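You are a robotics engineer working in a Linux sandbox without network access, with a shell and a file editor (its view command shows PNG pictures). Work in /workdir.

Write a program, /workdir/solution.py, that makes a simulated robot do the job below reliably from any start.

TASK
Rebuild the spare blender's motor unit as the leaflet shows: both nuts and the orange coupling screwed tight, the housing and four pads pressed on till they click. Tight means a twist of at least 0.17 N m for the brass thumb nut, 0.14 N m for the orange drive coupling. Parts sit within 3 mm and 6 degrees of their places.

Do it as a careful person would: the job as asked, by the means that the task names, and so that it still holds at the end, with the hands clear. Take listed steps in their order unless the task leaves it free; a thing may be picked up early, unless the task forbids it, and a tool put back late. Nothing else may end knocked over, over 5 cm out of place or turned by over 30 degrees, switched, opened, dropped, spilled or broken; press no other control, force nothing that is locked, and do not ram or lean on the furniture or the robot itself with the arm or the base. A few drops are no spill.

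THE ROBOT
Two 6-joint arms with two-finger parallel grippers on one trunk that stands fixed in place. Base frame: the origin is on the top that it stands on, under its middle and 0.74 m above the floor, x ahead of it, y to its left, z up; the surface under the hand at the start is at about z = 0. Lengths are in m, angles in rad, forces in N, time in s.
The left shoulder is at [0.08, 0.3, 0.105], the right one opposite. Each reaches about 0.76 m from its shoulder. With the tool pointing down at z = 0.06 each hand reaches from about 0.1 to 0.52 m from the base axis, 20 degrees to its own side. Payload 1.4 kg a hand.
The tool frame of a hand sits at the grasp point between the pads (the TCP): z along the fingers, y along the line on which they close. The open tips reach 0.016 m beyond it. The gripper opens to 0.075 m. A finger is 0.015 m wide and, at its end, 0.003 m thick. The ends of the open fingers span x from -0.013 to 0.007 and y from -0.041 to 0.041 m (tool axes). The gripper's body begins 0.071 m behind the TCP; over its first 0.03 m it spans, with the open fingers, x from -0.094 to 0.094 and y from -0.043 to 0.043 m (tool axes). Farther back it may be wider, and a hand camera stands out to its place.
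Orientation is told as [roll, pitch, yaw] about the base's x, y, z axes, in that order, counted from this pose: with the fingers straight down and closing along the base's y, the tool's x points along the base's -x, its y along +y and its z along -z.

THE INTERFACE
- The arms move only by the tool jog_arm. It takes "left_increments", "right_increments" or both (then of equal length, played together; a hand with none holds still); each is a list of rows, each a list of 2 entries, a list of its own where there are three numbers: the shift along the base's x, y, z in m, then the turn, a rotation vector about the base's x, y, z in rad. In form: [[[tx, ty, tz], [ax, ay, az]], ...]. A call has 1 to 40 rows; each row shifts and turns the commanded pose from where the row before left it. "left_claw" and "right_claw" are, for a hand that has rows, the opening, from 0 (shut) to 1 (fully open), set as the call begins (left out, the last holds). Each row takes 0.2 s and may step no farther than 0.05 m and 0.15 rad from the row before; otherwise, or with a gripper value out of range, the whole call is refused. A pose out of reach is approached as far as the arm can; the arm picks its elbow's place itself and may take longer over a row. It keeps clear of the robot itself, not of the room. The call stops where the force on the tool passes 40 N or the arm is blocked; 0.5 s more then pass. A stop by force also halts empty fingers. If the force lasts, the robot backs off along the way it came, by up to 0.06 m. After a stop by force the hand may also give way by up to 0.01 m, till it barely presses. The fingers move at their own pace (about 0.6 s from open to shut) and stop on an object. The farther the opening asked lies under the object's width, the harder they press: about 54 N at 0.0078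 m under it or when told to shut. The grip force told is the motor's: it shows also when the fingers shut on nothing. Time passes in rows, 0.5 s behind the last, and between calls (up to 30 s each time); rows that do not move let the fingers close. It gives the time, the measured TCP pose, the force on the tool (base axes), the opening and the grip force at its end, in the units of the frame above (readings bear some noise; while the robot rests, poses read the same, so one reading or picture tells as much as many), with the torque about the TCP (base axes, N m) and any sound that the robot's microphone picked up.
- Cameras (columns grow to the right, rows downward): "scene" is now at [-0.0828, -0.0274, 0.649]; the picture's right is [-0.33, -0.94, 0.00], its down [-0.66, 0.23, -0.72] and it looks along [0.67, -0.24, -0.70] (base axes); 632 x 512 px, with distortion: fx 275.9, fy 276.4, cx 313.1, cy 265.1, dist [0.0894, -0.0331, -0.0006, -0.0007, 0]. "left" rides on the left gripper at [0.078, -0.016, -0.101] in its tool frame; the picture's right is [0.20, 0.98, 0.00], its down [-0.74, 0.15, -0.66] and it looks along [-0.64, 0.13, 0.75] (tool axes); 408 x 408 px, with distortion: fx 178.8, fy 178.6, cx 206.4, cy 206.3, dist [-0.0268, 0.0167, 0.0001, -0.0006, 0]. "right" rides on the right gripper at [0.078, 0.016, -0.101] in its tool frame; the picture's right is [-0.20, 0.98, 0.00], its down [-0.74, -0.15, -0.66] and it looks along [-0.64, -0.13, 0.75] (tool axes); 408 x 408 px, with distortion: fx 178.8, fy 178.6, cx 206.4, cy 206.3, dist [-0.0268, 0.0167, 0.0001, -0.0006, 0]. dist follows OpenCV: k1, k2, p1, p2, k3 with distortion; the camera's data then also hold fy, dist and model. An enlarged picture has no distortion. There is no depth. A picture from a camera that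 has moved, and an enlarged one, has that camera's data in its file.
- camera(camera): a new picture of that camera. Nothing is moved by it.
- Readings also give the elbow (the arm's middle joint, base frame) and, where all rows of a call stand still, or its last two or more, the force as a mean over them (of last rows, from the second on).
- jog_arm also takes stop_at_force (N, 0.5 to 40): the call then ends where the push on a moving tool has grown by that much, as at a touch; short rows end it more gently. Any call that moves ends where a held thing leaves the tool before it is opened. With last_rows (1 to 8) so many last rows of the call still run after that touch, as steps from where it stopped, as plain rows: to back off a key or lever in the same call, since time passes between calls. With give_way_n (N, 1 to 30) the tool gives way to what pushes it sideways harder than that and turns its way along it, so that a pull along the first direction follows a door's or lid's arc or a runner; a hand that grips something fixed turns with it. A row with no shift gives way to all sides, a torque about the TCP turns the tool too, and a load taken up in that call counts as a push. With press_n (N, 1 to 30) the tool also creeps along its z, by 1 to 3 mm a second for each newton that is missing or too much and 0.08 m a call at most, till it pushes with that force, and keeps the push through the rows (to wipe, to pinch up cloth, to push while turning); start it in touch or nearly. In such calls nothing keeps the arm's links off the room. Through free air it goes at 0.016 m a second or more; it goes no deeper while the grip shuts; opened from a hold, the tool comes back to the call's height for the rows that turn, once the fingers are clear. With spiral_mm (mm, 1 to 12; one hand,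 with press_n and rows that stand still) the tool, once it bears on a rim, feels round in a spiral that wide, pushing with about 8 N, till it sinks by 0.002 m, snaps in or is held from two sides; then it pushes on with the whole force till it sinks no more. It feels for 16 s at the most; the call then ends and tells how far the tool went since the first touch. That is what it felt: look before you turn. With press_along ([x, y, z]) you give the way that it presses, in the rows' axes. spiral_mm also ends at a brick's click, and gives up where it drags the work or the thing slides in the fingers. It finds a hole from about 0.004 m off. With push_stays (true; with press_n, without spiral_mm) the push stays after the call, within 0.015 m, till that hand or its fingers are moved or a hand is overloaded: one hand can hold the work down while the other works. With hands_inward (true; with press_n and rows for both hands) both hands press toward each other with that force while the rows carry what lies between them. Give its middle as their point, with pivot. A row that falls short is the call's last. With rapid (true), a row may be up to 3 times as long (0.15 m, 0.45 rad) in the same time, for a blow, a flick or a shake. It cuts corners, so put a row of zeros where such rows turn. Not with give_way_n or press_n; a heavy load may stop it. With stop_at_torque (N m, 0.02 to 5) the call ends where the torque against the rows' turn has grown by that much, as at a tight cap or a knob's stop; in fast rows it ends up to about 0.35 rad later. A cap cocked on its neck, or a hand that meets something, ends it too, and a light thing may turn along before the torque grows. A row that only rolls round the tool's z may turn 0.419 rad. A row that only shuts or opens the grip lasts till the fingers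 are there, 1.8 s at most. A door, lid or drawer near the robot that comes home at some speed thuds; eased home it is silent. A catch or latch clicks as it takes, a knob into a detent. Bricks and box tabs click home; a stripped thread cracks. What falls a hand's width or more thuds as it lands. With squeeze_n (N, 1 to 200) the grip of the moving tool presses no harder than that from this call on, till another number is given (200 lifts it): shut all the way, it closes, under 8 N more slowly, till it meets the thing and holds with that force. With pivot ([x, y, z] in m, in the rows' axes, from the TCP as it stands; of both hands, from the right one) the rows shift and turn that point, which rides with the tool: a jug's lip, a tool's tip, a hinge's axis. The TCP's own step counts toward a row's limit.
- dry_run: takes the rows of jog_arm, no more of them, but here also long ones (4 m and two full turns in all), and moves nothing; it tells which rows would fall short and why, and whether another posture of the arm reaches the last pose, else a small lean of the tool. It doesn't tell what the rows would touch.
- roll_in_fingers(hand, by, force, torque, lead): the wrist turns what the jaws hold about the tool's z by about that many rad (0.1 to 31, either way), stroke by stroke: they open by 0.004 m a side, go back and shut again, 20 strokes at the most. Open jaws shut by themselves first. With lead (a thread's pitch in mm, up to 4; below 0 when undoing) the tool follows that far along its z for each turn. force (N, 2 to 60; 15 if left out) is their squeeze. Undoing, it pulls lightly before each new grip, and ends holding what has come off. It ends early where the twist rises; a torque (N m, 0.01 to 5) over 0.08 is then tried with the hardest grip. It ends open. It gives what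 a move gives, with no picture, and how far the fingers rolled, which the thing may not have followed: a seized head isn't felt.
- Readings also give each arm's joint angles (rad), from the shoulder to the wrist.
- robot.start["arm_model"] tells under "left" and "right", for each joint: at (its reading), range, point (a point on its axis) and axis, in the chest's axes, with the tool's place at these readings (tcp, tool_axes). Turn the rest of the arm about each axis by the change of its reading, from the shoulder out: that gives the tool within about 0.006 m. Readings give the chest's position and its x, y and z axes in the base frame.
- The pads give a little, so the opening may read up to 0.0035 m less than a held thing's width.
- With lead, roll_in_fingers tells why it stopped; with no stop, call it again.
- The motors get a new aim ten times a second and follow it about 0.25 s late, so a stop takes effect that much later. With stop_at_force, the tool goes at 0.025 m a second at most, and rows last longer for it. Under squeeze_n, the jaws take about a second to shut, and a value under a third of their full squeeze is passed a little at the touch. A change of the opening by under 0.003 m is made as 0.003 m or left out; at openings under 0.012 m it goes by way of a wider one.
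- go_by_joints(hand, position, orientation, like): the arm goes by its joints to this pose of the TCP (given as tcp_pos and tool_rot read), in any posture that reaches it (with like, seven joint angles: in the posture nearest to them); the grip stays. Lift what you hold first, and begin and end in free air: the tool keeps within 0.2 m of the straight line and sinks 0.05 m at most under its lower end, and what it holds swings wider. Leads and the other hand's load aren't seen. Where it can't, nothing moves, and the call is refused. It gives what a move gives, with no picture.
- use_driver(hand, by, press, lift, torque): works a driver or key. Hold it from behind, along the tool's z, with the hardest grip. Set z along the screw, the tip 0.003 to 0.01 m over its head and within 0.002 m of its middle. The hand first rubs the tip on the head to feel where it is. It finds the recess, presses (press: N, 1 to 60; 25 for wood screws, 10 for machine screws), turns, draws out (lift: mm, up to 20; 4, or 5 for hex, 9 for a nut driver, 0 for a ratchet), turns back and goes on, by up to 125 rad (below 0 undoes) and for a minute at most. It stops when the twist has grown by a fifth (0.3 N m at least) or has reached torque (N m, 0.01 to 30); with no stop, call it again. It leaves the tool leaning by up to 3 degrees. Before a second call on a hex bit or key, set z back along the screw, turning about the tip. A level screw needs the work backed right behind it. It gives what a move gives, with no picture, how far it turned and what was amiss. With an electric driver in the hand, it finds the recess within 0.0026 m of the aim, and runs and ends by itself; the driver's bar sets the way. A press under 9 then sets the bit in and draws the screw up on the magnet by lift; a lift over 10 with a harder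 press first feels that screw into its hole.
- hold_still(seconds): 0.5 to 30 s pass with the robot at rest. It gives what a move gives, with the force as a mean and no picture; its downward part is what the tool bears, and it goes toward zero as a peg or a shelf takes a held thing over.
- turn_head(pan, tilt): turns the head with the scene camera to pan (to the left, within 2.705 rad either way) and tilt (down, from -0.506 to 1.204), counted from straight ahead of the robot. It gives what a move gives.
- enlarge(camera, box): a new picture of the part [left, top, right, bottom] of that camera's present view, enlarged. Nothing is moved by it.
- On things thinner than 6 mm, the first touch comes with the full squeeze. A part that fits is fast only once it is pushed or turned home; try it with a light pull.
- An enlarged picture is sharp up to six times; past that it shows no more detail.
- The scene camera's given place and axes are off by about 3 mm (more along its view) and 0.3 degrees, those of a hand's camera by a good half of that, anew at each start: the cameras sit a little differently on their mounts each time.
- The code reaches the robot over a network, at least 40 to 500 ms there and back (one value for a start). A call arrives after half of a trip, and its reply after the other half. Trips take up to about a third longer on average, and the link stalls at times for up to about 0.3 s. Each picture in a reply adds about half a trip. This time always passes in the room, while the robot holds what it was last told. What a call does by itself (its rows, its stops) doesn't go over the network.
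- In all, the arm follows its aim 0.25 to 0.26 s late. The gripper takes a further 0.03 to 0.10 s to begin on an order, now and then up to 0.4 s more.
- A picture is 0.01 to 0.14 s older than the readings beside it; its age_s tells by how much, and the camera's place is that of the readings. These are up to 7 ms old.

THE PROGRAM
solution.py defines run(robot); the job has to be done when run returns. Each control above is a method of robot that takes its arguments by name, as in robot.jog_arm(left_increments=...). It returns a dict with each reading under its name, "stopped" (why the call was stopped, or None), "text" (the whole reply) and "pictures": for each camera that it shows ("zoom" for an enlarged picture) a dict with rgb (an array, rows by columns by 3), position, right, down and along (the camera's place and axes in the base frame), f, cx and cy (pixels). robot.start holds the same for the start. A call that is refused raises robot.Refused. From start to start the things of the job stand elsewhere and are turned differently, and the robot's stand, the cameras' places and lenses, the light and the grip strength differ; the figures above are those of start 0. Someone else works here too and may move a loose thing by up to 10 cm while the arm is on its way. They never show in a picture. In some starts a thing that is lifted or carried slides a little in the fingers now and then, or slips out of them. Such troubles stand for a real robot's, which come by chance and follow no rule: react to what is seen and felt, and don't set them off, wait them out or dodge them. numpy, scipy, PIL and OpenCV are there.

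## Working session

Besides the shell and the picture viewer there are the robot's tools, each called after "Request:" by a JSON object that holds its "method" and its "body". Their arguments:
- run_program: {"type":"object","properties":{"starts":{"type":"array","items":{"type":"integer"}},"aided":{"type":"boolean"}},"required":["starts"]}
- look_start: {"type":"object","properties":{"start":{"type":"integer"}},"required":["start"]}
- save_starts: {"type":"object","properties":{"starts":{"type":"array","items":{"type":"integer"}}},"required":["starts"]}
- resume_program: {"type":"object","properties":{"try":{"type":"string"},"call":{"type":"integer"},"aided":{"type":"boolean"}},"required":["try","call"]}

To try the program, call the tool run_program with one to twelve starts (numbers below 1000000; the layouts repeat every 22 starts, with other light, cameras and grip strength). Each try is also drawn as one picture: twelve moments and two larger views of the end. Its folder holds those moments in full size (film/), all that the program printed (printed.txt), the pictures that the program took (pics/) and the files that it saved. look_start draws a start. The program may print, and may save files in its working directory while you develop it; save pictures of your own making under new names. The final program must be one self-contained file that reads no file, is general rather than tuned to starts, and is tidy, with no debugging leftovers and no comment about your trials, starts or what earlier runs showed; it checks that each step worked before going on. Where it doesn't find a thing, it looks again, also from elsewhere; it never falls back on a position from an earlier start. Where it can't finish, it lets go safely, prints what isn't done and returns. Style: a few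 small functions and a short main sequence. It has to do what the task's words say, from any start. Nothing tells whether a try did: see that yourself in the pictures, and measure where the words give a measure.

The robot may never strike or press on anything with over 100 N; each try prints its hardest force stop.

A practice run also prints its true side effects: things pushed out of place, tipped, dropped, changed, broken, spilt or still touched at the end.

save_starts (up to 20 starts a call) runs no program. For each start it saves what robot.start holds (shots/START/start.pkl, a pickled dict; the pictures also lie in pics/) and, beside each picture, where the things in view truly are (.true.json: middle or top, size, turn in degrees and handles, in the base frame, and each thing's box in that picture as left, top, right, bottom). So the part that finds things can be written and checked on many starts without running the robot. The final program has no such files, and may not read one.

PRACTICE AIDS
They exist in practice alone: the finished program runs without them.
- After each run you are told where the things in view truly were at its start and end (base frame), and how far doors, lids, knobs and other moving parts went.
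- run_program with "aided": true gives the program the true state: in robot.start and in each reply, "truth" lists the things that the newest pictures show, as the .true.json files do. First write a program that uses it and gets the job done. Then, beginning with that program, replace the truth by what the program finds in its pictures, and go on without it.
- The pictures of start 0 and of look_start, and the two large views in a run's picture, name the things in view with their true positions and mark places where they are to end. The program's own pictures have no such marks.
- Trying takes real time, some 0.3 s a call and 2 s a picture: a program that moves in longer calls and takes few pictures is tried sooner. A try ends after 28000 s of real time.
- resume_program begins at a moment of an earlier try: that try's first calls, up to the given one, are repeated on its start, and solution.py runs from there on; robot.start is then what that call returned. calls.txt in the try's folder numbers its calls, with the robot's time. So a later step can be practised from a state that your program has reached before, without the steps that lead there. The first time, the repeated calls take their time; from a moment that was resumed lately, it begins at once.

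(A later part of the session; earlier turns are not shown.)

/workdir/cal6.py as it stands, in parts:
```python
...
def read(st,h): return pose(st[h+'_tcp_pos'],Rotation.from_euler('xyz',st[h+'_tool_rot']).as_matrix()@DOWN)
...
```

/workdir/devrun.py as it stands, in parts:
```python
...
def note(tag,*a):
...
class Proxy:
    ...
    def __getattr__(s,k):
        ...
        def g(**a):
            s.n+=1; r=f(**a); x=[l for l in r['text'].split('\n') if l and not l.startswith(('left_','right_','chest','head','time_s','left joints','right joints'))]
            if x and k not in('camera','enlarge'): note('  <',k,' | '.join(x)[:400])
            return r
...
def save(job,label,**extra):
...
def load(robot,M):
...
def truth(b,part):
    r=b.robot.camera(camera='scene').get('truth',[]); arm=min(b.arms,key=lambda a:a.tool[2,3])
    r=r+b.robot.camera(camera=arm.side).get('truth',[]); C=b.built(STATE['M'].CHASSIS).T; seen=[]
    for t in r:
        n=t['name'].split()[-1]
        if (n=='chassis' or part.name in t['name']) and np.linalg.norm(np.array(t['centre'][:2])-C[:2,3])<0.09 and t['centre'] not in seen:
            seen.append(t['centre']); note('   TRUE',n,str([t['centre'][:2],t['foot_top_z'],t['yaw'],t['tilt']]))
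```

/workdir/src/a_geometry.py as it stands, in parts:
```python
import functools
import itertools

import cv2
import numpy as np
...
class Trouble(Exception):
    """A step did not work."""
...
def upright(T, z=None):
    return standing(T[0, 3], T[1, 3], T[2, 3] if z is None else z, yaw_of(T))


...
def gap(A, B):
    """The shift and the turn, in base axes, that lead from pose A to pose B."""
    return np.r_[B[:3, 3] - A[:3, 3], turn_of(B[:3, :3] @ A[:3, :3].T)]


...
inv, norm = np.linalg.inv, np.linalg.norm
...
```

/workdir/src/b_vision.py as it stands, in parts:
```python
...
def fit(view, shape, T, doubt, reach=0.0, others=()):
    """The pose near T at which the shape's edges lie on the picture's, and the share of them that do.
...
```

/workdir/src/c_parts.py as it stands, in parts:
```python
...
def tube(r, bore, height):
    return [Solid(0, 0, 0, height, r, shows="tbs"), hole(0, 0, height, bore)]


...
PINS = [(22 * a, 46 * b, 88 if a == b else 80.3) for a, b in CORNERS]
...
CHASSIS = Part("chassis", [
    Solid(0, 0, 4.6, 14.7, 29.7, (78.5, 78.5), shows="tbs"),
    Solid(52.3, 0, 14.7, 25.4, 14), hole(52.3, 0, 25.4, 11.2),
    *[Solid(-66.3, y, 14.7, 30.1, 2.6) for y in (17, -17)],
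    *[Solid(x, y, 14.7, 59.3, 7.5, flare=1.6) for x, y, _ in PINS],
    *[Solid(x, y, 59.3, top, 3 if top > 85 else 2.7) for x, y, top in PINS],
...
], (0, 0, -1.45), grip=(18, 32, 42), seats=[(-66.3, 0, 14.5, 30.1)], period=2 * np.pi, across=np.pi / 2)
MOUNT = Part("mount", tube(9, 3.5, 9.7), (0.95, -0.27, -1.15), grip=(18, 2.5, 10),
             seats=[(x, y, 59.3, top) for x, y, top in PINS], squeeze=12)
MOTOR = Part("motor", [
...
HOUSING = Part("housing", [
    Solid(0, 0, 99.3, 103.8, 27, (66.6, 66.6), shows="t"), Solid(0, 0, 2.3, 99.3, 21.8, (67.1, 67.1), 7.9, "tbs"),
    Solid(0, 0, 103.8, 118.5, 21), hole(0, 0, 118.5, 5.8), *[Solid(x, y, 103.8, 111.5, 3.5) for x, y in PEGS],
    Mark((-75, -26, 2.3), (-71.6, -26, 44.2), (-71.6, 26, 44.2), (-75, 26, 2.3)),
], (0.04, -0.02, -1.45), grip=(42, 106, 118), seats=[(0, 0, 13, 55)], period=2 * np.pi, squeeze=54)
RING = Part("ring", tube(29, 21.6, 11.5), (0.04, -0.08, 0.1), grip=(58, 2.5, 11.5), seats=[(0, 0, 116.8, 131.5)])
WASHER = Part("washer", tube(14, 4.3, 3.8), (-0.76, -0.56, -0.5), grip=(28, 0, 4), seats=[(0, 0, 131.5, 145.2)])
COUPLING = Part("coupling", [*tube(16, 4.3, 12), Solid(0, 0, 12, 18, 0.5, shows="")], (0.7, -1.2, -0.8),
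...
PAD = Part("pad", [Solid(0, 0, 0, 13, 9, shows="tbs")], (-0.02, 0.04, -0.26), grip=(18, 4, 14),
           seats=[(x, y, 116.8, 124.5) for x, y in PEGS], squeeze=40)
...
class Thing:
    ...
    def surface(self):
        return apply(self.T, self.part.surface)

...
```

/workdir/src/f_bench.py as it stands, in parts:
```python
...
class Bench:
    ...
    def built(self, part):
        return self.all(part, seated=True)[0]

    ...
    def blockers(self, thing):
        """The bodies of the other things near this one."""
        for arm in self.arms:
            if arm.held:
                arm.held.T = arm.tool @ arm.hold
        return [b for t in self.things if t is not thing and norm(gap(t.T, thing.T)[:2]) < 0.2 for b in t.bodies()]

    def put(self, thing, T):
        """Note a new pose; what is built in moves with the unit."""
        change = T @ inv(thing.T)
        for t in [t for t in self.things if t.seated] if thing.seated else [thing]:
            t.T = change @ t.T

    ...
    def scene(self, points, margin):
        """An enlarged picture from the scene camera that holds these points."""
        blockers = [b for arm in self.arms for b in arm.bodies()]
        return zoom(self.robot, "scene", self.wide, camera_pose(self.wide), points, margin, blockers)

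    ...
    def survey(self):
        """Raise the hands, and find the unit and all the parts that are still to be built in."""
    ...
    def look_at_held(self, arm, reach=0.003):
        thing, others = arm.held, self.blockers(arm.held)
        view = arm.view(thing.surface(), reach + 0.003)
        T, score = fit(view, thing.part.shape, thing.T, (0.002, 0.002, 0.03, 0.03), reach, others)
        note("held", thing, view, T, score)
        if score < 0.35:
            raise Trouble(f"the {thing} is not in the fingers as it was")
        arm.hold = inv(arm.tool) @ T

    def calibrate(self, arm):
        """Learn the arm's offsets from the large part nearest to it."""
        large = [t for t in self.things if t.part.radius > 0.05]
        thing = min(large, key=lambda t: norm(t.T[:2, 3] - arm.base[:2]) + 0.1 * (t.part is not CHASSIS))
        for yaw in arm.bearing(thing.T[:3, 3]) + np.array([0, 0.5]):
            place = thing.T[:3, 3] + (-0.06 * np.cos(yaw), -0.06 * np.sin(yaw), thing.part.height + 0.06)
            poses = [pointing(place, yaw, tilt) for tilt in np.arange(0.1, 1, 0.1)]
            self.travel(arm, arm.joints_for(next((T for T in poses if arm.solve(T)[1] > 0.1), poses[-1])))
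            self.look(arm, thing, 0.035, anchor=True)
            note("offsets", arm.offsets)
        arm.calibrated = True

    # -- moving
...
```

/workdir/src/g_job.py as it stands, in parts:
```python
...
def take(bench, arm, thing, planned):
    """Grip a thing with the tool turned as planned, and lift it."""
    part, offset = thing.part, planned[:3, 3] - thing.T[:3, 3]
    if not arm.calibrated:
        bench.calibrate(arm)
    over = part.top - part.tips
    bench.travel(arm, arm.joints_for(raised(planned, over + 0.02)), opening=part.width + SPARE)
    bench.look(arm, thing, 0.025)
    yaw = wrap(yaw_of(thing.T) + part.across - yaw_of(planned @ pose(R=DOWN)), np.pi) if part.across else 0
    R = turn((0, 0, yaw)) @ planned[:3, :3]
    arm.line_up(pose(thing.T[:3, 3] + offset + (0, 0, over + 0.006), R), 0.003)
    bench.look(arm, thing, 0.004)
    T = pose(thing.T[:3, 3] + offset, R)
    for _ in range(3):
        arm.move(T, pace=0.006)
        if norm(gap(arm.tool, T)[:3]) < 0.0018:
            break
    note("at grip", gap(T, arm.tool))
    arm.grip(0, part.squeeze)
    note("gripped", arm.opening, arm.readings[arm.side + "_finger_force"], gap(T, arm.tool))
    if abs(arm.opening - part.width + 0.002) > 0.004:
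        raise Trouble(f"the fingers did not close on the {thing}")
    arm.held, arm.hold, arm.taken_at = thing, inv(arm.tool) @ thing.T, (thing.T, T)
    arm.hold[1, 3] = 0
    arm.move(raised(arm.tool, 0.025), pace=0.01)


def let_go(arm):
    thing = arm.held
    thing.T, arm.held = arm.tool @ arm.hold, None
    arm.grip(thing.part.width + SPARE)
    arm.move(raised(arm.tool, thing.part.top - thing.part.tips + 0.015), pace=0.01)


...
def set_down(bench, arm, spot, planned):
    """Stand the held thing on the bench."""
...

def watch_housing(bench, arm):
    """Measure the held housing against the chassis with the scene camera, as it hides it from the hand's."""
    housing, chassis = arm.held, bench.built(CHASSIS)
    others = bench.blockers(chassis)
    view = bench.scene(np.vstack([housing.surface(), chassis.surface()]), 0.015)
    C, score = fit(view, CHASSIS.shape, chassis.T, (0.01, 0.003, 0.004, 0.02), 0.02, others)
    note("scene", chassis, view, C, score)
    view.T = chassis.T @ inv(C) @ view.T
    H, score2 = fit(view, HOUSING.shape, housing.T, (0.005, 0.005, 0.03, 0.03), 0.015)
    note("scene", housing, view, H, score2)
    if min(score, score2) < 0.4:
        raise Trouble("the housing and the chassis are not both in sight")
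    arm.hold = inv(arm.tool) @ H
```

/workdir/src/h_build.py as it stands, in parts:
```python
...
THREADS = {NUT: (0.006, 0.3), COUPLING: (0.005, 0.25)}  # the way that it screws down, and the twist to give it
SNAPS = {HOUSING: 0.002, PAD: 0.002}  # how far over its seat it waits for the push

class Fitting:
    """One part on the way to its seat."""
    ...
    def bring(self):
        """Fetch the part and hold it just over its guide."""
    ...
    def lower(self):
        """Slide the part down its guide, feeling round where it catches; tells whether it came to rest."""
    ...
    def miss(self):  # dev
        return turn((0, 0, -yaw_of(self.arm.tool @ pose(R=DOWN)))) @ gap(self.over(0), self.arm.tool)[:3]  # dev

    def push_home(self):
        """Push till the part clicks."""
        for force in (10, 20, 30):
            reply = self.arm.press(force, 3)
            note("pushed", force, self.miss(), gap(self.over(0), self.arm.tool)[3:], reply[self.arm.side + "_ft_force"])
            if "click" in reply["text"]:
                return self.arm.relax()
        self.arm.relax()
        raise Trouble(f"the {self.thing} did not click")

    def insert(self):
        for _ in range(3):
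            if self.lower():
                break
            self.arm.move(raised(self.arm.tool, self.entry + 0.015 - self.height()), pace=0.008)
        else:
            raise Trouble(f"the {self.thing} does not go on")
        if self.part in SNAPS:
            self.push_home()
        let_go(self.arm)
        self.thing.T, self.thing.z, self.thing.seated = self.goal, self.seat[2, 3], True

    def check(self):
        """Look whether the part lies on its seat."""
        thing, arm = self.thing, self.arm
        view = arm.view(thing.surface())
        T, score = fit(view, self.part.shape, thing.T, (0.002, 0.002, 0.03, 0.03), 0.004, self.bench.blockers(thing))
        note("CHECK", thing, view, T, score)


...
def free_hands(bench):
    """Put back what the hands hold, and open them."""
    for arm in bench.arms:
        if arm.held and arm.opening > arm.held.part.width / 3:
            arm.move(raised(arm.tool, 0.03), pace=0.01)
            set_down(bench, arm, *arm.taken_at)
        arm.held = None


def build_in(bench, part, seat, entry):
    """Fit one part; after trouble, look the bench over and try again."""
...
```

View /tmp/a.png

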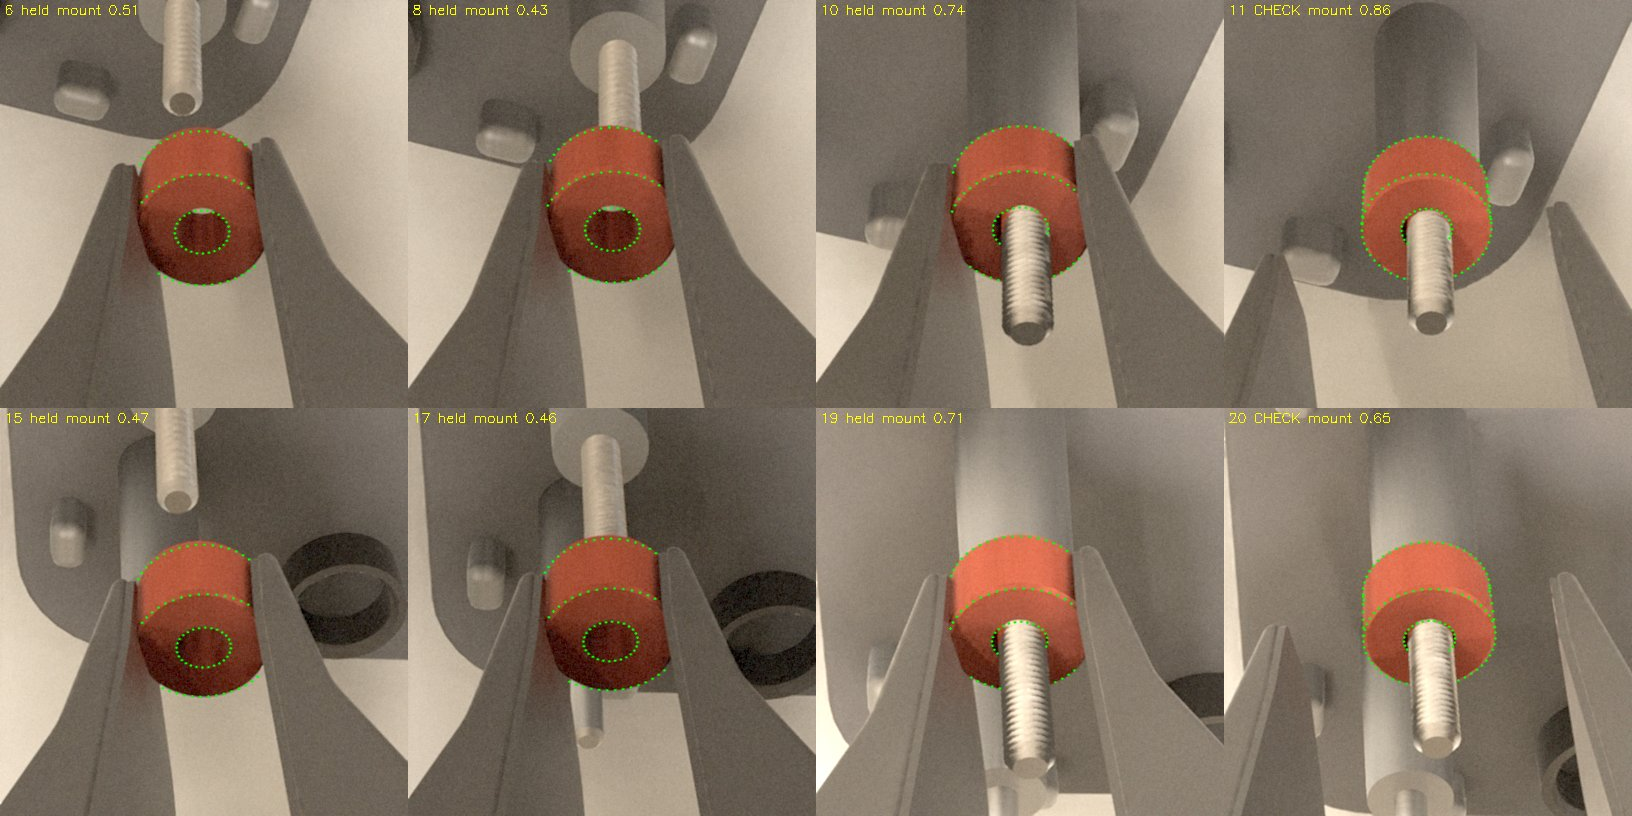

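```bash
cd /workdir; cp -r src src_v019; python3 - <<'EOF'
import re
def sub(f,a,b):
    s=open(f).read(); assert s.count(a)==1,(f,a,s.count(a)); open(f,'w').write(s.replace(a,b))
f='src/d_arm.py'
sub(f,'''FULL_OPENING = 0.075
''','''STIFFNESS = np.array([80, 80, 80, 10, 10, 10])  # N m for each rad that a joint is off its aim
FULL_OPENING = 0.075
''')
sub(f,'''        self.calibrated, self.aim = False, self.q
''','''        self.aim, self.clicked = self.q, False
''')
sub(f,'''        self.readings.update(reply)
        return reply
''','''        self.readings.update(reply)
        self.clicked |= bool(re.search("heard:.*(snap|click)", reply["text"]))
        return reply
''')
sub(f,'''    def relax(self):''','''    def push(self, forces):
        """Push straight down, harder and harder till a click is heard, and ease off again."""
        self.relax()
        q = self.aim
        per_newton = -self.forward(q + self.offsets)[1][2] / STIFFNESS
        for force in forces:
            if self.clicked or self.play([q + per_newton * force] * 2, 0.008, 0.04, origin=self.aim):
                break
            note("pushed", force, gap(self.tool_at(q), self.tool), self.readings[self.side + "_ft_force"], self.readings[self.side + "_moment"])
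        self.relax()

    def relax(self):''')
sub('src/a_geometry.py','import itertools\n','import itertools\nimport re\n')
f='src/c_parts.py'
sub(f,'tube(9, 3.5, 9.7)','tube(9, 3.5, 10)')
sub(f,'seats=[(x, y, 59.3, top) for x, y, top in PINS], squeeze=12','seats=[(x, y, 59.1, top) for x, y, top in PINS], squeeze=12')
sub(f,'grip=(28, 0, 4)','grip=(28, -3.5, 4)')
f='src/f_bench.py'
sub(f,'''        if score < 0.35:
            raise Trouble(f"the {thing} is not in the fingers''','''        if score < 0.25:
            raise Trouble(f"the {thing} is not in the fingers''')
sub(f,'''        arm.calibrated = True
''','')
f='src/g_job.py'
sub(f,'''    if not arm.calibrated:
        bench.calibrate(arm)
''','')
s=open(f).read(); i=s.index('def watch_housing')
open(f,'w').write(s[:i]+'''def watch_housing(bench, arm):
    """Measure the held housing and the chassis with the scene camera, as the housing blinds the hand's."""
    housing, chassis = arm.held, bench.built(CHASSIS)
    others = bench.blockers(chassis)
    view = bench.scene(np.vstack([housing.surface(), chassis.surface()]), 0.015)
    if housing.T[2, 3] > 0.1:
        T, score = fit(view, CHASSIS.shape, chassis.T, (0.01, 0.002, 0.002, 0.02), 0.025, others)
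        note("scene", chassis, view, T, score)
        if score < 0.4:
            raise Trouble("the chassis is not where it was")
        bench.put(chassis, upright(T))
    T, score = fit(view, HOUSING.shape, housing.T, (0.005, 0.005, 0.03, 0.03), 0.025)
    note("scene", housing, view, T, score)
    if score < 0.4:
        raise Trouble("the housing is not in the fingers as it was")
    arm.hold = inv(arm.tool) @ T
''')
f='src/h_build.py'
sub(f,'SNAPS = {HOUSING: 0.002, PAD: 0.002}','SNAPS = {HOUSING: 0.004, PAD: 0.003}')
s=open(f).read(); i=s.index('    def push_home'); j=s.index('    def insert')
open(f,'w').write(s[:i]+'''    def push_home(self):
        self.arm.push((10, 15, 20, 25, 30, 34))
        note("PUSHED", self.thing, self.arm.clicked, self.miss())
        if not self.arm.clicked:
            raise Trouble(f"the {self.thing} did not click")

'''+s[j:])
sub(f,'''    def insert(self):
''','''    def insert(self):
        self.arm.clicked = False
''')
sub(f,'''    if not arm.calibrated:
        bench.calibrate(arm)
''','')
sub(f,'''            set_down(bench, arm, *arm.taken_at)
''','''            spot, tool = arm.taken_at
            arm.hold = inv(tool) @ spot
            set_down(bench, arm, spot, tool)
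''')
EOF
cat > solution.py <<'EOF'
import sys,traceback; sys.path.insert(0,'/workdir')
from devrun import *
import h_build as M
from h_build import *
def run(robot):
    robot,b,label=load(robot,M)
    try:
        if b is None:
            b=STATE['job']=Bench(robot); b.survey()
            b.calibrate(b.arms[1])
        f=Fitting(b,HOUSING,*HOUSING.seats[0]); f.bring(); f.lower(); save(b,'lowered')
        f.push_home(); note('keys',str(list(b.readings))); let_go(f.arm); f.thing.T,f.thing.z,f.thing.seated=f.goal,f.seat[2,3],True
        truth(b,HOUSING); f.check()
        for part in (RING,PAD):
            save(b,'before '+part.name)
            for seat,entry in part.seats[:2]:
                build_in(b,part,seat,entry); truth(b,part)
    except Exception: note('CRASH',traceback.format_exc())
EOF
sed -i "s/if x and k not in('camera','enlarge')/x=[l for l in x if not l.startswith('stops so far')]\n            if x and k not in('camera','enlarge')/" devrun.py; grep -n "stops so far" -A1 devrun.py; python3 -c "
import sys; sys.path.insert(0,'src'); import h_build"
```

```text
36:            x=[l for l in x if not l.startswith('stops so far')]
37-            if x and k not in('camera','enlarge'): note('  <',k,' | '.join(x)[:400])
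```

Request:
{"method": "run_program", "body": {"starts": [0,21], "aided": true}}

```text
start 0: the program ran to its end; ended at 184 s after 143 calls; force stops 0; side effects: none; picture: runs/020_start0/film.png
truly, at the start (base frame, m): blender chassis middle [0.353, -0.216, 0.044], turned -78.0 degrees; speed switch block middle [0.366, 0.033, 0.029], turned -88.0 degrees; yellow capacitor middle [0.368, 0.113, 0.029], turned -88.0 degrees; red rubber mount middle [0.281, 0.18, 0.013], turned -88.0 degrees; red rubber mount middle [0.283, 0.12, 0.013], turned -88.0 degrees; red rubber mount middle [0.285, 0.06, 0.013], turned -88.0 degrees; red rubber mount middle [0.287, 0.0, 0.013], turned -88.0 degrees; blender motor middle [0.47, 0.056, 0.072], turned -88.0 degrees; blue cooling fan middle [0.471, 0.196, 0.018], turned -88.0 degrees; cream seat ring middle [0.312, -0.442, 0.014], turned -92.0 degrees; green washer middle [0.393, -0.604, 0.018], turned -92.0 degrees; brass thumb nut middle [0.365, 0.223, 0.015], turned -88.0 degrees; brass thumb nut middle [0.367, 0.168, 0.015], turned -88.0 degrees; cream housing middle [0.442, -0.455, 0.067], turned -92.0 degrees; grey jug pad middle [0.253, -0.395, 0.016], turned -92.0 degrees; grey jug pad middle [0.252, -0.455, 0.016], turned -92.0 degrees
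truly, at the end (base frame, m): blender chassis middle [0.353, -0.216, 0.044], turned -78.0 degrees; speed switch block middle [0.366, 0.033, 0.029], turned -88.0 degrees; yellow capacitor middle [0.368, 0.113, 0.029], turned -88.0 degrees; red rubber mount middle [0.281, 0.18, 0.013], turned -88.0 degrees; red rubber mount middle [0.283, 0.12, 0.013], turned -88.0 degrees; red rubber mount middle [0.285, 0.06, 0.013], turned -88.0 degrees; red rubber mount middle [0.287, 0.0, 0.013], turned -88.0 degrees; blender motor middle [0.47, 0.056, 0.072], turned -88.0 degrees; blue cooling fan middle [0.471, 0.196, 0.018], turned -88.0 degrees; cream seat ring middle [0.353, -0.218, 0.124], turned -46.0 degrees; green washer middle [0.393, -0.604, 0.018], turned -92.0 degrees; brass thumb nut middle [0.365, 0.223, 0.015], turned -88.0 degrees; brass thumb nut middle [0.367, 0.168, 0.015], turned -88.0 degrees; cream housing middle [0.353, -0.216, 0.073], turned -78.0 degrees; grey jug pad middle [0.387, -0.164, 0.126], turned -43.0 degrees; grey jug pad middle [0.32, -0.269, 0.126], turned -48.0 degrees

start 21: the program ran to its end; ended at 96 s after 51 calls; force stops 0; side effects: bd housing is still touched; picture: runs/020_start21/film.png
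truly, at the start (base frame, m): blender chassis middle [0.334, 0.078, 0.044], turned -112.0 degrees; speed switch block middle [0.301, 0.294, 0.029], turned -89.0 degrees; yellow capacitor middle [0.303, 0.374, 0.029], turned -89.0 degrees; red rubber mount middle [0.217, 0.442, 0.013], turned -89.0 degrees; red rubber mount middle [0.218, 0.382, 0.013], turned -89.0 degrees; red rubber mount middle [0.219, 0.322, 0.013], turned -89.0 degrees; red rubber mount middle [0.221, 0.262, 0.013], turned -89.0 degrees; blender motor middle [0.406, 0.316, 0.072], turned -88.0 degrees; blue cooling fan middle [0.407, 0.456, 0.018], turned -89.0 degrees; cream seat ring middle [0.278, -0.191, 0.014], turned -92.0 degrees; green washer middle [0.357, -0.354, 0.018], turned -92.0 degrees; brass thumb nut middle [0.301, 0.484, 0.015], turned -89.0 degrees; brass thumb nut middle [0.302, 0.429, 0.015], turned -89.0 degrees; cream housing middle [0.407, -0.207, 0.067], turned -92.0 degrees; grey jug pad middle [0.22, -0.144, 0.016], turned -92.0 degrees; grey jug pad middle [0.217, -0.204, 0.016], turned -92.0 degrees
truly, at the end (base frame, m): blender chassis middle [0.334, 0.078, 0.044], turned -112.0 degrees; speed switch block middle [0.301, 0.294, 0.029], turned -89.0 degrees; yellow capacitor middle [0.303, 0.374, 0.029], turned -89.0 degrees; red rubber mount middle [0.217, 0.442, 0.013], turned -89.0 degrees; red rubber mount middle [0.218, 0.382, 0.013], turned -89.0 degrees; red rubber mount middle [0.219, 0.322, 0.013], turned -89.0 degrees; red rubber mount middle [0.221, 0.262, 0.013], turned -89.0 degrees; blender motor middle [0.406, 0.316, 0.072], turned -88.0 degrees; blue cooling fan middle [0.407, 0.456, 0.018], turned -89.0 degrees; cream seat ring middle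 [0.278, -0.191, 0.014], turned -92.0 degrees; green washer middle [0.357, -0.354, 0.018], turned -92.0 degrees; brass thumb nut middle [0.301, 0.484, 0.015], turned -89.0 degrees; brass thumb nut middle [0.302, 0.429, 0.015], turned -89.0 degrees; cream housing middle [0.335, 0.078, 0.074], turned -112.0 degrees; grey jug pad middle [0.22, -0.144, 0.016], turned -92.0 degrees; grey jug pad middle [0.217, -0.204, 0.016], turned -92.0 degrees
```

```bash
cd /workdir; cut -c1-220 runs/020_start0/log.txt; echo; cut -c1-220 runs/020_start21/log.txt | tail -42
```

```text
   8.6 survey 19
  30.2 travel right -0 0  [  0.41  -1.51  10.71   8.99 -47.95  -9.8 ]
  30.2 look #1 chassis 0.85 d [ -2.5   2.7  -2.7   5.4  21.8 -14.2] at [ 350.8 -216.4   -2.7]
  30.2 offsets [  1.9 -16.    7.5 -10.7   9.1 -13.3]
  33.3 travel right -0 0  [ -4.    1.7  -4.1 -12.8  14.3  -3.8]
  33.3 look #2 chassis 0.86 d [ 0.9 -1.2  0.5 -4.3  1.6 -3.2] at [ 354.2 -220.3    0.5]
  33.3 offsets [  1.2 -17.9  10.5 -13.3   6.2 -16. ]
  33.3 plan housing right 0.6285
  37.2 travel right -0.07 0  [-2.9  2.7 -0.2 -2.9 12.3 15.1]
  37.2 look #3 housing 0.77 d [ 1.   0.6  2.5 -9.8 -1.2 -3.2] at [ 443.2 -457.4   10.5]
  41.2 line_up 1 [-1.7 -0.  -0.7 -1.1  1.9 -1.3]
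  41.2 look #4 housing 0.73 d [-0.4  0.1  0.5 -1.1 -0.3  1.2] at [ 443.9 -453.4    9.3]
  42.9 at grip [-1.1 -0.2  0.8  6.1  3.4 -0.6]
  44.4 gripped 0.0416 53.8 [-1.2 -0.1  0.8  3.9 -3.4 -0.3]
  49.2 travel right -0.15 0  [ -2.4  -5.1   1.9 -11.7   3.6   8.7]
  49.2 scene #5 chassis 0.79 d [ 0.2 -0.  -0.1 -0.2 -0.8 -0.5] at [ 353.5 -219.1   -0.1]
  49.2 scene #6 housing 0.81 d [-3.5 -4.8  1.2 -8.7 -2.6 -0.8] at [ 347.  -230.3  156.1]
  53.5 line_up 1 [-0.   0.3 -0.1  4.1  3.2 -2.4]
  53.5 scene #7 chassis 0.82 d [-0.3  0.2  0.3  0.1 -0.1  1.8] at [ 353.2 -218.9    0.1]
  53.5 scene #8 housing 0.84 d [-0.2  0.9 -0.  -3.7 -0.4  4.8] at [ 353.8 -218.9  150. ]
  56.8 scene #9 housing 0.83 d [ 0.9 -0.4  0.8  0.9 -0.3  1.8] at [ 351.4 -220.2   65.1]
  59.0 line_up 0 [-0.9  0.2 -0.7  4.4  2.6  4.4]
  59.0 scene #10 housing 0.85 d [ 0.1 -0.   0.1  1.7  0.1 -3.4] at [ 354.5 -219.6   60.9]
  61.1 line_up 0 [-0.2 -0.   0.  -2.8 -2.9 -0.7]
  62.3 lowered housing to 0.035 at [-0.7 -0.  35.6] [4.8, 3.0, 0.9]
  64.3 lowered housing to 0.001 at [-1.7  0.1  3.2] [1.9, 1.7, 2.4]
  64.3 scene #11 housing 0.83 d [ 0.5 -0.2  0.3 -1.2  0.5 -0.5] at [ 352.7 -218.6   16.6]
  64.3 SEEN housing [-1.2 -0.1  3.4] [ 5.7 -5.7  0.7]
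  65.8 CHECKPOINT lowered call 42
  68.4 pushed 10 [-1.1 -0.6 -1.5 -7.1  7.9  1.3] [0.2, 0.7, 9.6] [-0.21, 0.05, 0.03]
  69.8 pushed 15 [-2.5 -0.5 -2.4 -9.8 12.4  3. ] [1.5, 0.7, 15.5] [-0.14, -0.03, 0.03]
  71.2 pushed 20 [ -3.9  -0.9  -4.1 -12.5  20.4   3.9] [1.7, 0.5, 19.4] [-0.06, -0.13, 0.01]
  72.6 pushed 25 [ -4.9  -2.5  -8.2 -16.4  34.9  -0. ] [0.3, 1.2, 20.2] [-0.01, -0.36, -0.04]
  72.6   < jog_arm heard: snap
  74.2 pushed 30 [ -5.   -2.   -9.6 -17.7  38.7   1.7] [-0.6, 3.9, 23.6] [-0.49, -0.41, -0.14]
  75.0 PUSHED housing True [-1.6  0.3  1.4]
  75.0 keys ['stopped', 'text', 'time_s', 'left_tcp_pos', 'left_tool_rot', 'left_ft_force', 'left_moment', 'left_grip_width', 'left_finger_force', 'left_joint angles', 'left_elbow', 'right_tcp_pos', 'right_tool_rot', 'ri
  77.2    TRUE chassis [[0.353, -0.216], [0.0, 0.088], -78.0, 0]
  77.2    TRUE housing [[0.353, -0.216], [0.014, 0.132], -78.0, 0]
  77.2 CHECK #12 housing 0.70 d [ 0.9  3.1 -0.9  8.1  5.1 -4.4] at [ 354.1 -215.7   12.2]
  78.8 CHECKPOINT before ring call 55
  78.8 plan ring right 0.5479
  83.5 travel right -0.25 0  [  1.2  -0.6   3.1 -12.4   2.2   3.3]
  83.5 look #13 ring 0.97 d [ 1.1  5.2  1.7 -3.9  4.7 -0. ] at [ 314.6 -440.6    9.7]
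  87.4 line_up 1 [ 0.7  0.1  0.9 -4.1 -0.3 -0.3]
  87.4 look #14 ring 0.74 d [-0.6  0.1  0.4 -1.8  5.2 -0. ] at [ 313.4 -440.2    8.4]
  88.9 at grip [ 0.5  0.   0.8  1.3 -4.4  2.1]
  90.5 gripped 0.057 25.9 [ 0.4  0.7  0.   0.8 -0.6  3.1]
  96.0 travel right -0.25 0  [  1.2  -2.3   7.6  13.2 -22.3  -2.5]
  96.0 look #15 housing 0.73 d [-0.2  4.6 -1.1  6.7  9.5  0.6] at [ 353.  -214.2   12. ]
  96.0 held #16 ring 0.68 d [-0.3 -0.2  0.4 -9.4  3.6 -0.3] at [ 355.9 -221.5  154.6]
 100.3 line_up 1 [-0.3  1.  -0.4 -2.9  0.4 -0.7]
 100.3 look #17 housing 0.77 d [ 0.2 -1.3  0.3  0.6 -1.1 -3.7] at [ 355.9 -216.8   13.2]
 100.3 held #18 ring 0.73 d [-0.  -0.   0.1 -1.  -1.   0. ] at [ 356.1 -216.6  136.8]
 104.5 line_up 1 [-0.5  0.6 -0.   3.4  2.8 -0.7]
 105.5 lowered ring to 0.0077 at [-0.3 -0.8  8.1] [3.5, 1.9, 3.2]
 106.7 lowered ring to -0.003 at [-0.4 -0.8  1.4] [1.8, 1.8, 3.4]
 106.7 look #19 housing 0.71 d [-0.5 -0.1 -0.5 -2.5  1.7 -1.4] at [ 355.4 -217.1   12.7]
 106.7 held #20 ring 0.81 d [ 0.   0.  -0.  -0.4  3.8 -0. ] at [ 355.9 -217.8  118.3]
 106.7 SEEN ring [-0.1 -1.   1.8] [ 0.7 -4.5 -0.1]
 109.8 CHECK #21 ring 0.87 d [ 0.3 -1.1  1.7 -1.8 -0.3  0. ] at [ 355.9 -218.   118.2]
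 109.8    TRUE chassis [[0.353, -0.216], [0.0, 0.088], -78.0, 0]
 109.8    TRUE ring [[0.353, -0.218], [0.118, 0.13], -46.0, 0]
 111.4 CHECKPOINT before pad call 82
 111.4 plan pad right 0.5492
 115.7 travel right -0.15 0.01378  [ 1.  -0.7  4.3 -0.9 -7.8  0.4]
 115.7 look #22 pad 0.91 d [ 1.4  2.7 -0.5 -9.6 -3.  -0. ] at [ 255.9 -396.1    7.5]
 117.8 line_up 0 [-0.4 -0.2  0.5  0.4 -4.5  3.9]
 117.8 look #23 pad 0.75 d [-0.3  0.4 -0.1 -5.7 -1.  -0. ] at [ 255.8 -395.9    7.9]
 119.2 at grip [ 0.1 -0.1  1.  -1.   0.7  2.1]
 120.8 gripped 0.0147 35.5 [ 0.5  0.6 -0.2  2.4 -3.1  4.1]
 126.8 travel right -0.15 0.0144  [  1.5  -3.4   7.5  10.2 -18.3  -4.1]
 126.8 look #24 housing 0.80 d [-0.   2.5  1.   3.5 -0.9  2.4] at [ 355.4 -214.5   13.8]
 126.8 held #25 pad 0.42 d [-0.2  0.4  0.1 -0.7 -3.8 -0. ] at [ 391.7 -167.6  145.2]
 131.1 line_up 1 [-0.6 -0.7  1.3  1.9 -5.5  1.2]
 131.1 look #26 housing 0.78 d [-1.  -0.6  1.5  9.9  8.7 -2.8] at [ 354.9 -215.6   14.8]
 131.1 held #27 pad 0.42 d [-0.2  0.2  0.4 13.7 -2.5  0. ] at [ 391.5 -162.2  128.1]
 135.2 line_up 1 [-0.2  0.1 -0.4  1.   1.6  3. ]
 136.7 lowered pad to 0.0007 at [-0.1  0.1  4.9] [2.9, 1.9, 2.2]
 137.5 lowered pad to 0 at [-0.1  0.3  1.5] [4.0, 2.3, 4.3]
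 137.5 look #28 housing 0.74 d [ 0.2 -0.3 -0.8 -2.5 -1.5 -0.4] at [ 357.1 -216.6   13.4]
 137.5 held #29 pad 0.79 d [  0.2  -0.8   0.1 -17.3 -27.6  -0.4] at [ 391.8 -165.3  119.6]
 137.5 SEEN pad [-0.6 -0.   2.4] [ -5.8 -32.9  -3.7]
 140.2 pushed 10 [-0.4  0.2 -1.2 -1.   3.6  0.8] [-2.2, -0.1, 7.6] [0.01, -0.07, -0.02]
 141.4 pushed 15 [-0.6  0.4 -1.6 -2.4  4.5  1.8] [0.0, 0.1, 13.3] [0.01, -0.07, -0.06]
 141.4   < jog_arm heard: snap
 142.6 pushed 20 [-0.7  0.3 -2.8 -3.2  8.3  1.4] [-1.6, 1.8, 16.1] [-0.16, -0.36, 0.04]
 143.4 PUSHED pad True [-0.8  0.6  1.3]
 145.6 CHECK #30 pad 0.81 d [  0.2   0.5   1.1  -5.8 -17.2  -0. ] at [ 391.9 -164.4  118.2]
 145.6    TRUE chassis [[0.353, -0.216], [0.0, 0.088], -78.0, 0]
 145.6    TRUE pad [[0.387, -0.164], [0.118, 0.133], -43.0, 0]
 145.6 plan pad right 0.4324
 151.7 travel right -0.15 0  [ 1.9 -0.2  1.7 -3.5  3.1 -2.4]
 151.7 look #31 pad 0.92 d [  2.    0.2  -0.4 -15.3   3.6  -0.1] at [ 255.1 -458.6    7.6]
 153.8 line_up 0 [-1.2  0.2 -0.9  5.2 -1.6  0.2]
 153.8 look #32 pad 0.78 d [ -0.1   0.3   0.4 -10.3   0.3  -0. ] at [ 255.1 -458.5    8.4]
 155.2 at grip [ 0.1 -0.2  1.1  3.2 -1.8 -3.2]
 156.6 gripped 0.015 32.3 [-0.  -0.3 -0.4  2.6 -1.4  4.6]
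 161.9 travel right -0.15 0  [  0.6  -3.    3.8   8.4 -18.7  -2.9]
 161.9 look #33 housing 0.75 d [  1.2  -2.6  -2.2 -18.2  -3.5   4.8] at [ 358.7 -219.4   11.1]
 161.9 held #34 pad 0.49 d [ 0.2 -0.2 -0.3  8.  13.8  0.5] at [ 324.5 -269.8  143. ]
 166.3 line_up 1 [ 0.3  0.3 -0.3  5.4 -3.5  3.1]
 166.3 look #35 housing 0.65 d [ 0.5 -0.8  0.4  4.2 -1.3 -3. ] at [ 358.6 -215.8   12.9]
 166.3 held #36 pad 0.51 d [  0.1   0.1  -0.1   2.7 -17.    0.1] at [ 323.9 -267.7  129.3]
 174.0 line_up 3 [-0.1  0.  -0.2 -0.7 -0.  -0.5]
 175.6 lowered pad to 0.0007 at [ 0.5 -0.2  1.3] [2.4, 1.3, 1.2]
 175.6 look #37 housing 0.65 d [-0.3  0.1 -0.2  1.4  0.7  1.4] at [ 358.  -216.1   12.7]
 175.6 held #38 pad 0.73 d [ -1.3  -0.    2.   -1.3 -25.   -0.3] at [ 323.7 -268.6  119.9]
 175.6 SEEN pad [-1.   0.1  3.5] [  5.7 -30.   -3.2]
 178.3 pushed 10 [-0.1  0.1 -0.7 -2.2  0.2  0.4] [1.0, 0.6, 9.4] [-0.02, -0.02, 0.0]
 179.3 pushed 15 [-0.1 -0.  -1.3 -0.1  1.7 -1.1] [-1.6, 0.4, 14.0] [-0.05, -0.16, -0.06]
 179.3   < jog_arm heard: snap
 180.3 pushed 20 [ 0.2  0.5 -2.4 -0.7  4.5  0.7] [1.3, 0.4, 18.8] [-0.04, 0.03, 0.0]
 181.1 PUSHED pad True [-0.8  0.6  2.1]
 183.3 CHECK #39 pad 0.85 d [  0.5   0.5   1.9  -5.5 -15.4  -0. ] at [ 324.6 -268.2  118.3]
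 183.3    TRUE chassis [[0.353, -0.216], [0.0, 0.088], -78.0, 0]
 183.3    TRUE pad [[0.387, -0.164], [0.118, 0.133], -43.0, 0]
 183.3    TRUE pad [[0.32, -0.269], [0.118, 0.133], -48.0, 0]

   9.3 survey 19
  32.7 travel right -0 0  [  0.11  -1.37   1.25   3.44 -16.58  -1.89]
  32.7 look #1 housing 0.83 d [ 13.6   3.9   9.6   5.1 -93.9   3. ] at [ 424.2 -200.1   17.6]
  32.7 offsets [-15.9  53.8 -48.5  83.4 -21.2  -7.8]
  36.5 travel right -0 0  [ -3.    1.   -1.3 -11.2  15.6   5.2]
  36.5 look #2 housing 0.73 d [-7.1 -3.1  0.7  3.6 -4.9 -7. ] at [ 403.4 -207.1    8.7]
  36.5 offsets [-11.3  68.9 -64.   87.4 -19.3  -7.5]
  36.5 plan housing right 0.9574
  41.3 travel right -0.07 0  [ 2.9  0.9  2.6  2.7 -8.3 -6.9]
  41.3 look #3 housing 0.64 d [-4.2 -4.5  3.1  2.4 -5.1 -3.4] at [ 406.3 -208.5   11.1]
  46.0 line_up 1 [-0.1  0.1 -0.2  2.   0.5  1.7]
  46.0 look #4 housing 0.60 d [-0.4 -0.9  1.   0.7 -0.3 -1.1] at [ 404.3 -210.    10. ]
  48.0 at grip [ 1.  -0.5  0.8 -2.1 -2.3 -3.7]
  49.9 gripped 0.0413 57.6 [ 1.1  0.5  0.8  7.4 -3.4  2.7]
  58.6 travel right -0.5 0  [  3.7  -5.9  -3.3 -41.    7.1   7.7]
  58.6 scene #5 chassis 0.84 d [ 0.3  0.1 -0.5 -0.3 -0.1  1. ] at [337.5  79.5  -0.5]
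  58.6 scene #6 housing 0.82 d [ 10.  -11.    1.    2.6   9.4   3.7] at [350.   57.7 150.6]
  63.6 line_up 1 [-0.3 -0.2  0.8  0.  -1.6  2.3]
  63.6 scene #7 chassis 0.83 d [ 0.2  0.  -0.3 -0.2 -0.   0.9] at [337.7  79.6  -0.8]
  63.6 scene #8 housing 0.89 d [-0.3  0.3 -2.1 -2.8  2.9  2.9] at [337.2  80.  146.6]
  67.5 scene #9 housing 0.88 d [-0.1  0.6 -0.2  0.2  0.4 -0.7] at [336.1  76.7  63.5]
  72.0 line_up 1 [-0.8 -0.1 -1.1 -7.7 -2.3 -1.3]
  72.0 scene #10 housing 0.87 d [-0.1 -0.4  0.3 -0.7 -0.8  0.6] at [338.1  80.3  60.6]
  78.8 line_up 2 [-0.8  0.4  0.7  4.3 -1.  -2.7]
  80.0 lowered housing to 0.035 at [-0.9 -1.7 34.2] [2.0, 4.4, 0.0]
  82.2 lowered housing to 0.001 at [-1.4 -0.8  6.1] [1.7, 4.1, 0.0]
  82.2 scene #11 housing 0.86 d [ 0.1  0.3  0.3  0.5  3.9 -0.4] at [337.1  78.7  18.6]
  82.2 SEEN housing [-0.7 -1.   6.4] [1.6 5.8 7.5]
  84.2 CHECKPOINT lowered call 45
  88.2 pushed 10 [-4.5  0.  -8.1 -8.1 25.   4.5] [-1.3, 1.5, 7.2] [-0.03, -0.09, -0.08]
  90.1 pushed 15 [ -6.7  -0.4 -10.4 -13.3  34.6   7.6] [0.7, 0.9, 12.3] [-0.05, 0.02, 0.0]
  92.2 pushed 20 [ -8.4  -0.7 -13.1 -17.6  43.1  12.7] [-0.4, 0.9, 17.0] [-0.03, -0.07, -0.07]
  92.2   < jog_arm stopped in row 6 (right hand): the arm was blocked; the commanded pose is now the measured one
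  95.7 PUSHED housing False [-1.4  2.4  1.7]
  95.7 CRASH Traceback (most recent call last):
  File "solution.py", line 12, in run
    f.push_home(); note('keys',str(list(b.readings))); let_go(f.arm); f.thing.T,f.thing.z,f.thing.seated=f.goal,f.seat[2,3],True
    ~~~~~~~~~~~^^
  File "/workdir/src/h_build.py", line 84, in push_home
    raise Trouble(f"the {self.thing} did not click")
a_geometry.Trouble: the housing did not click
```

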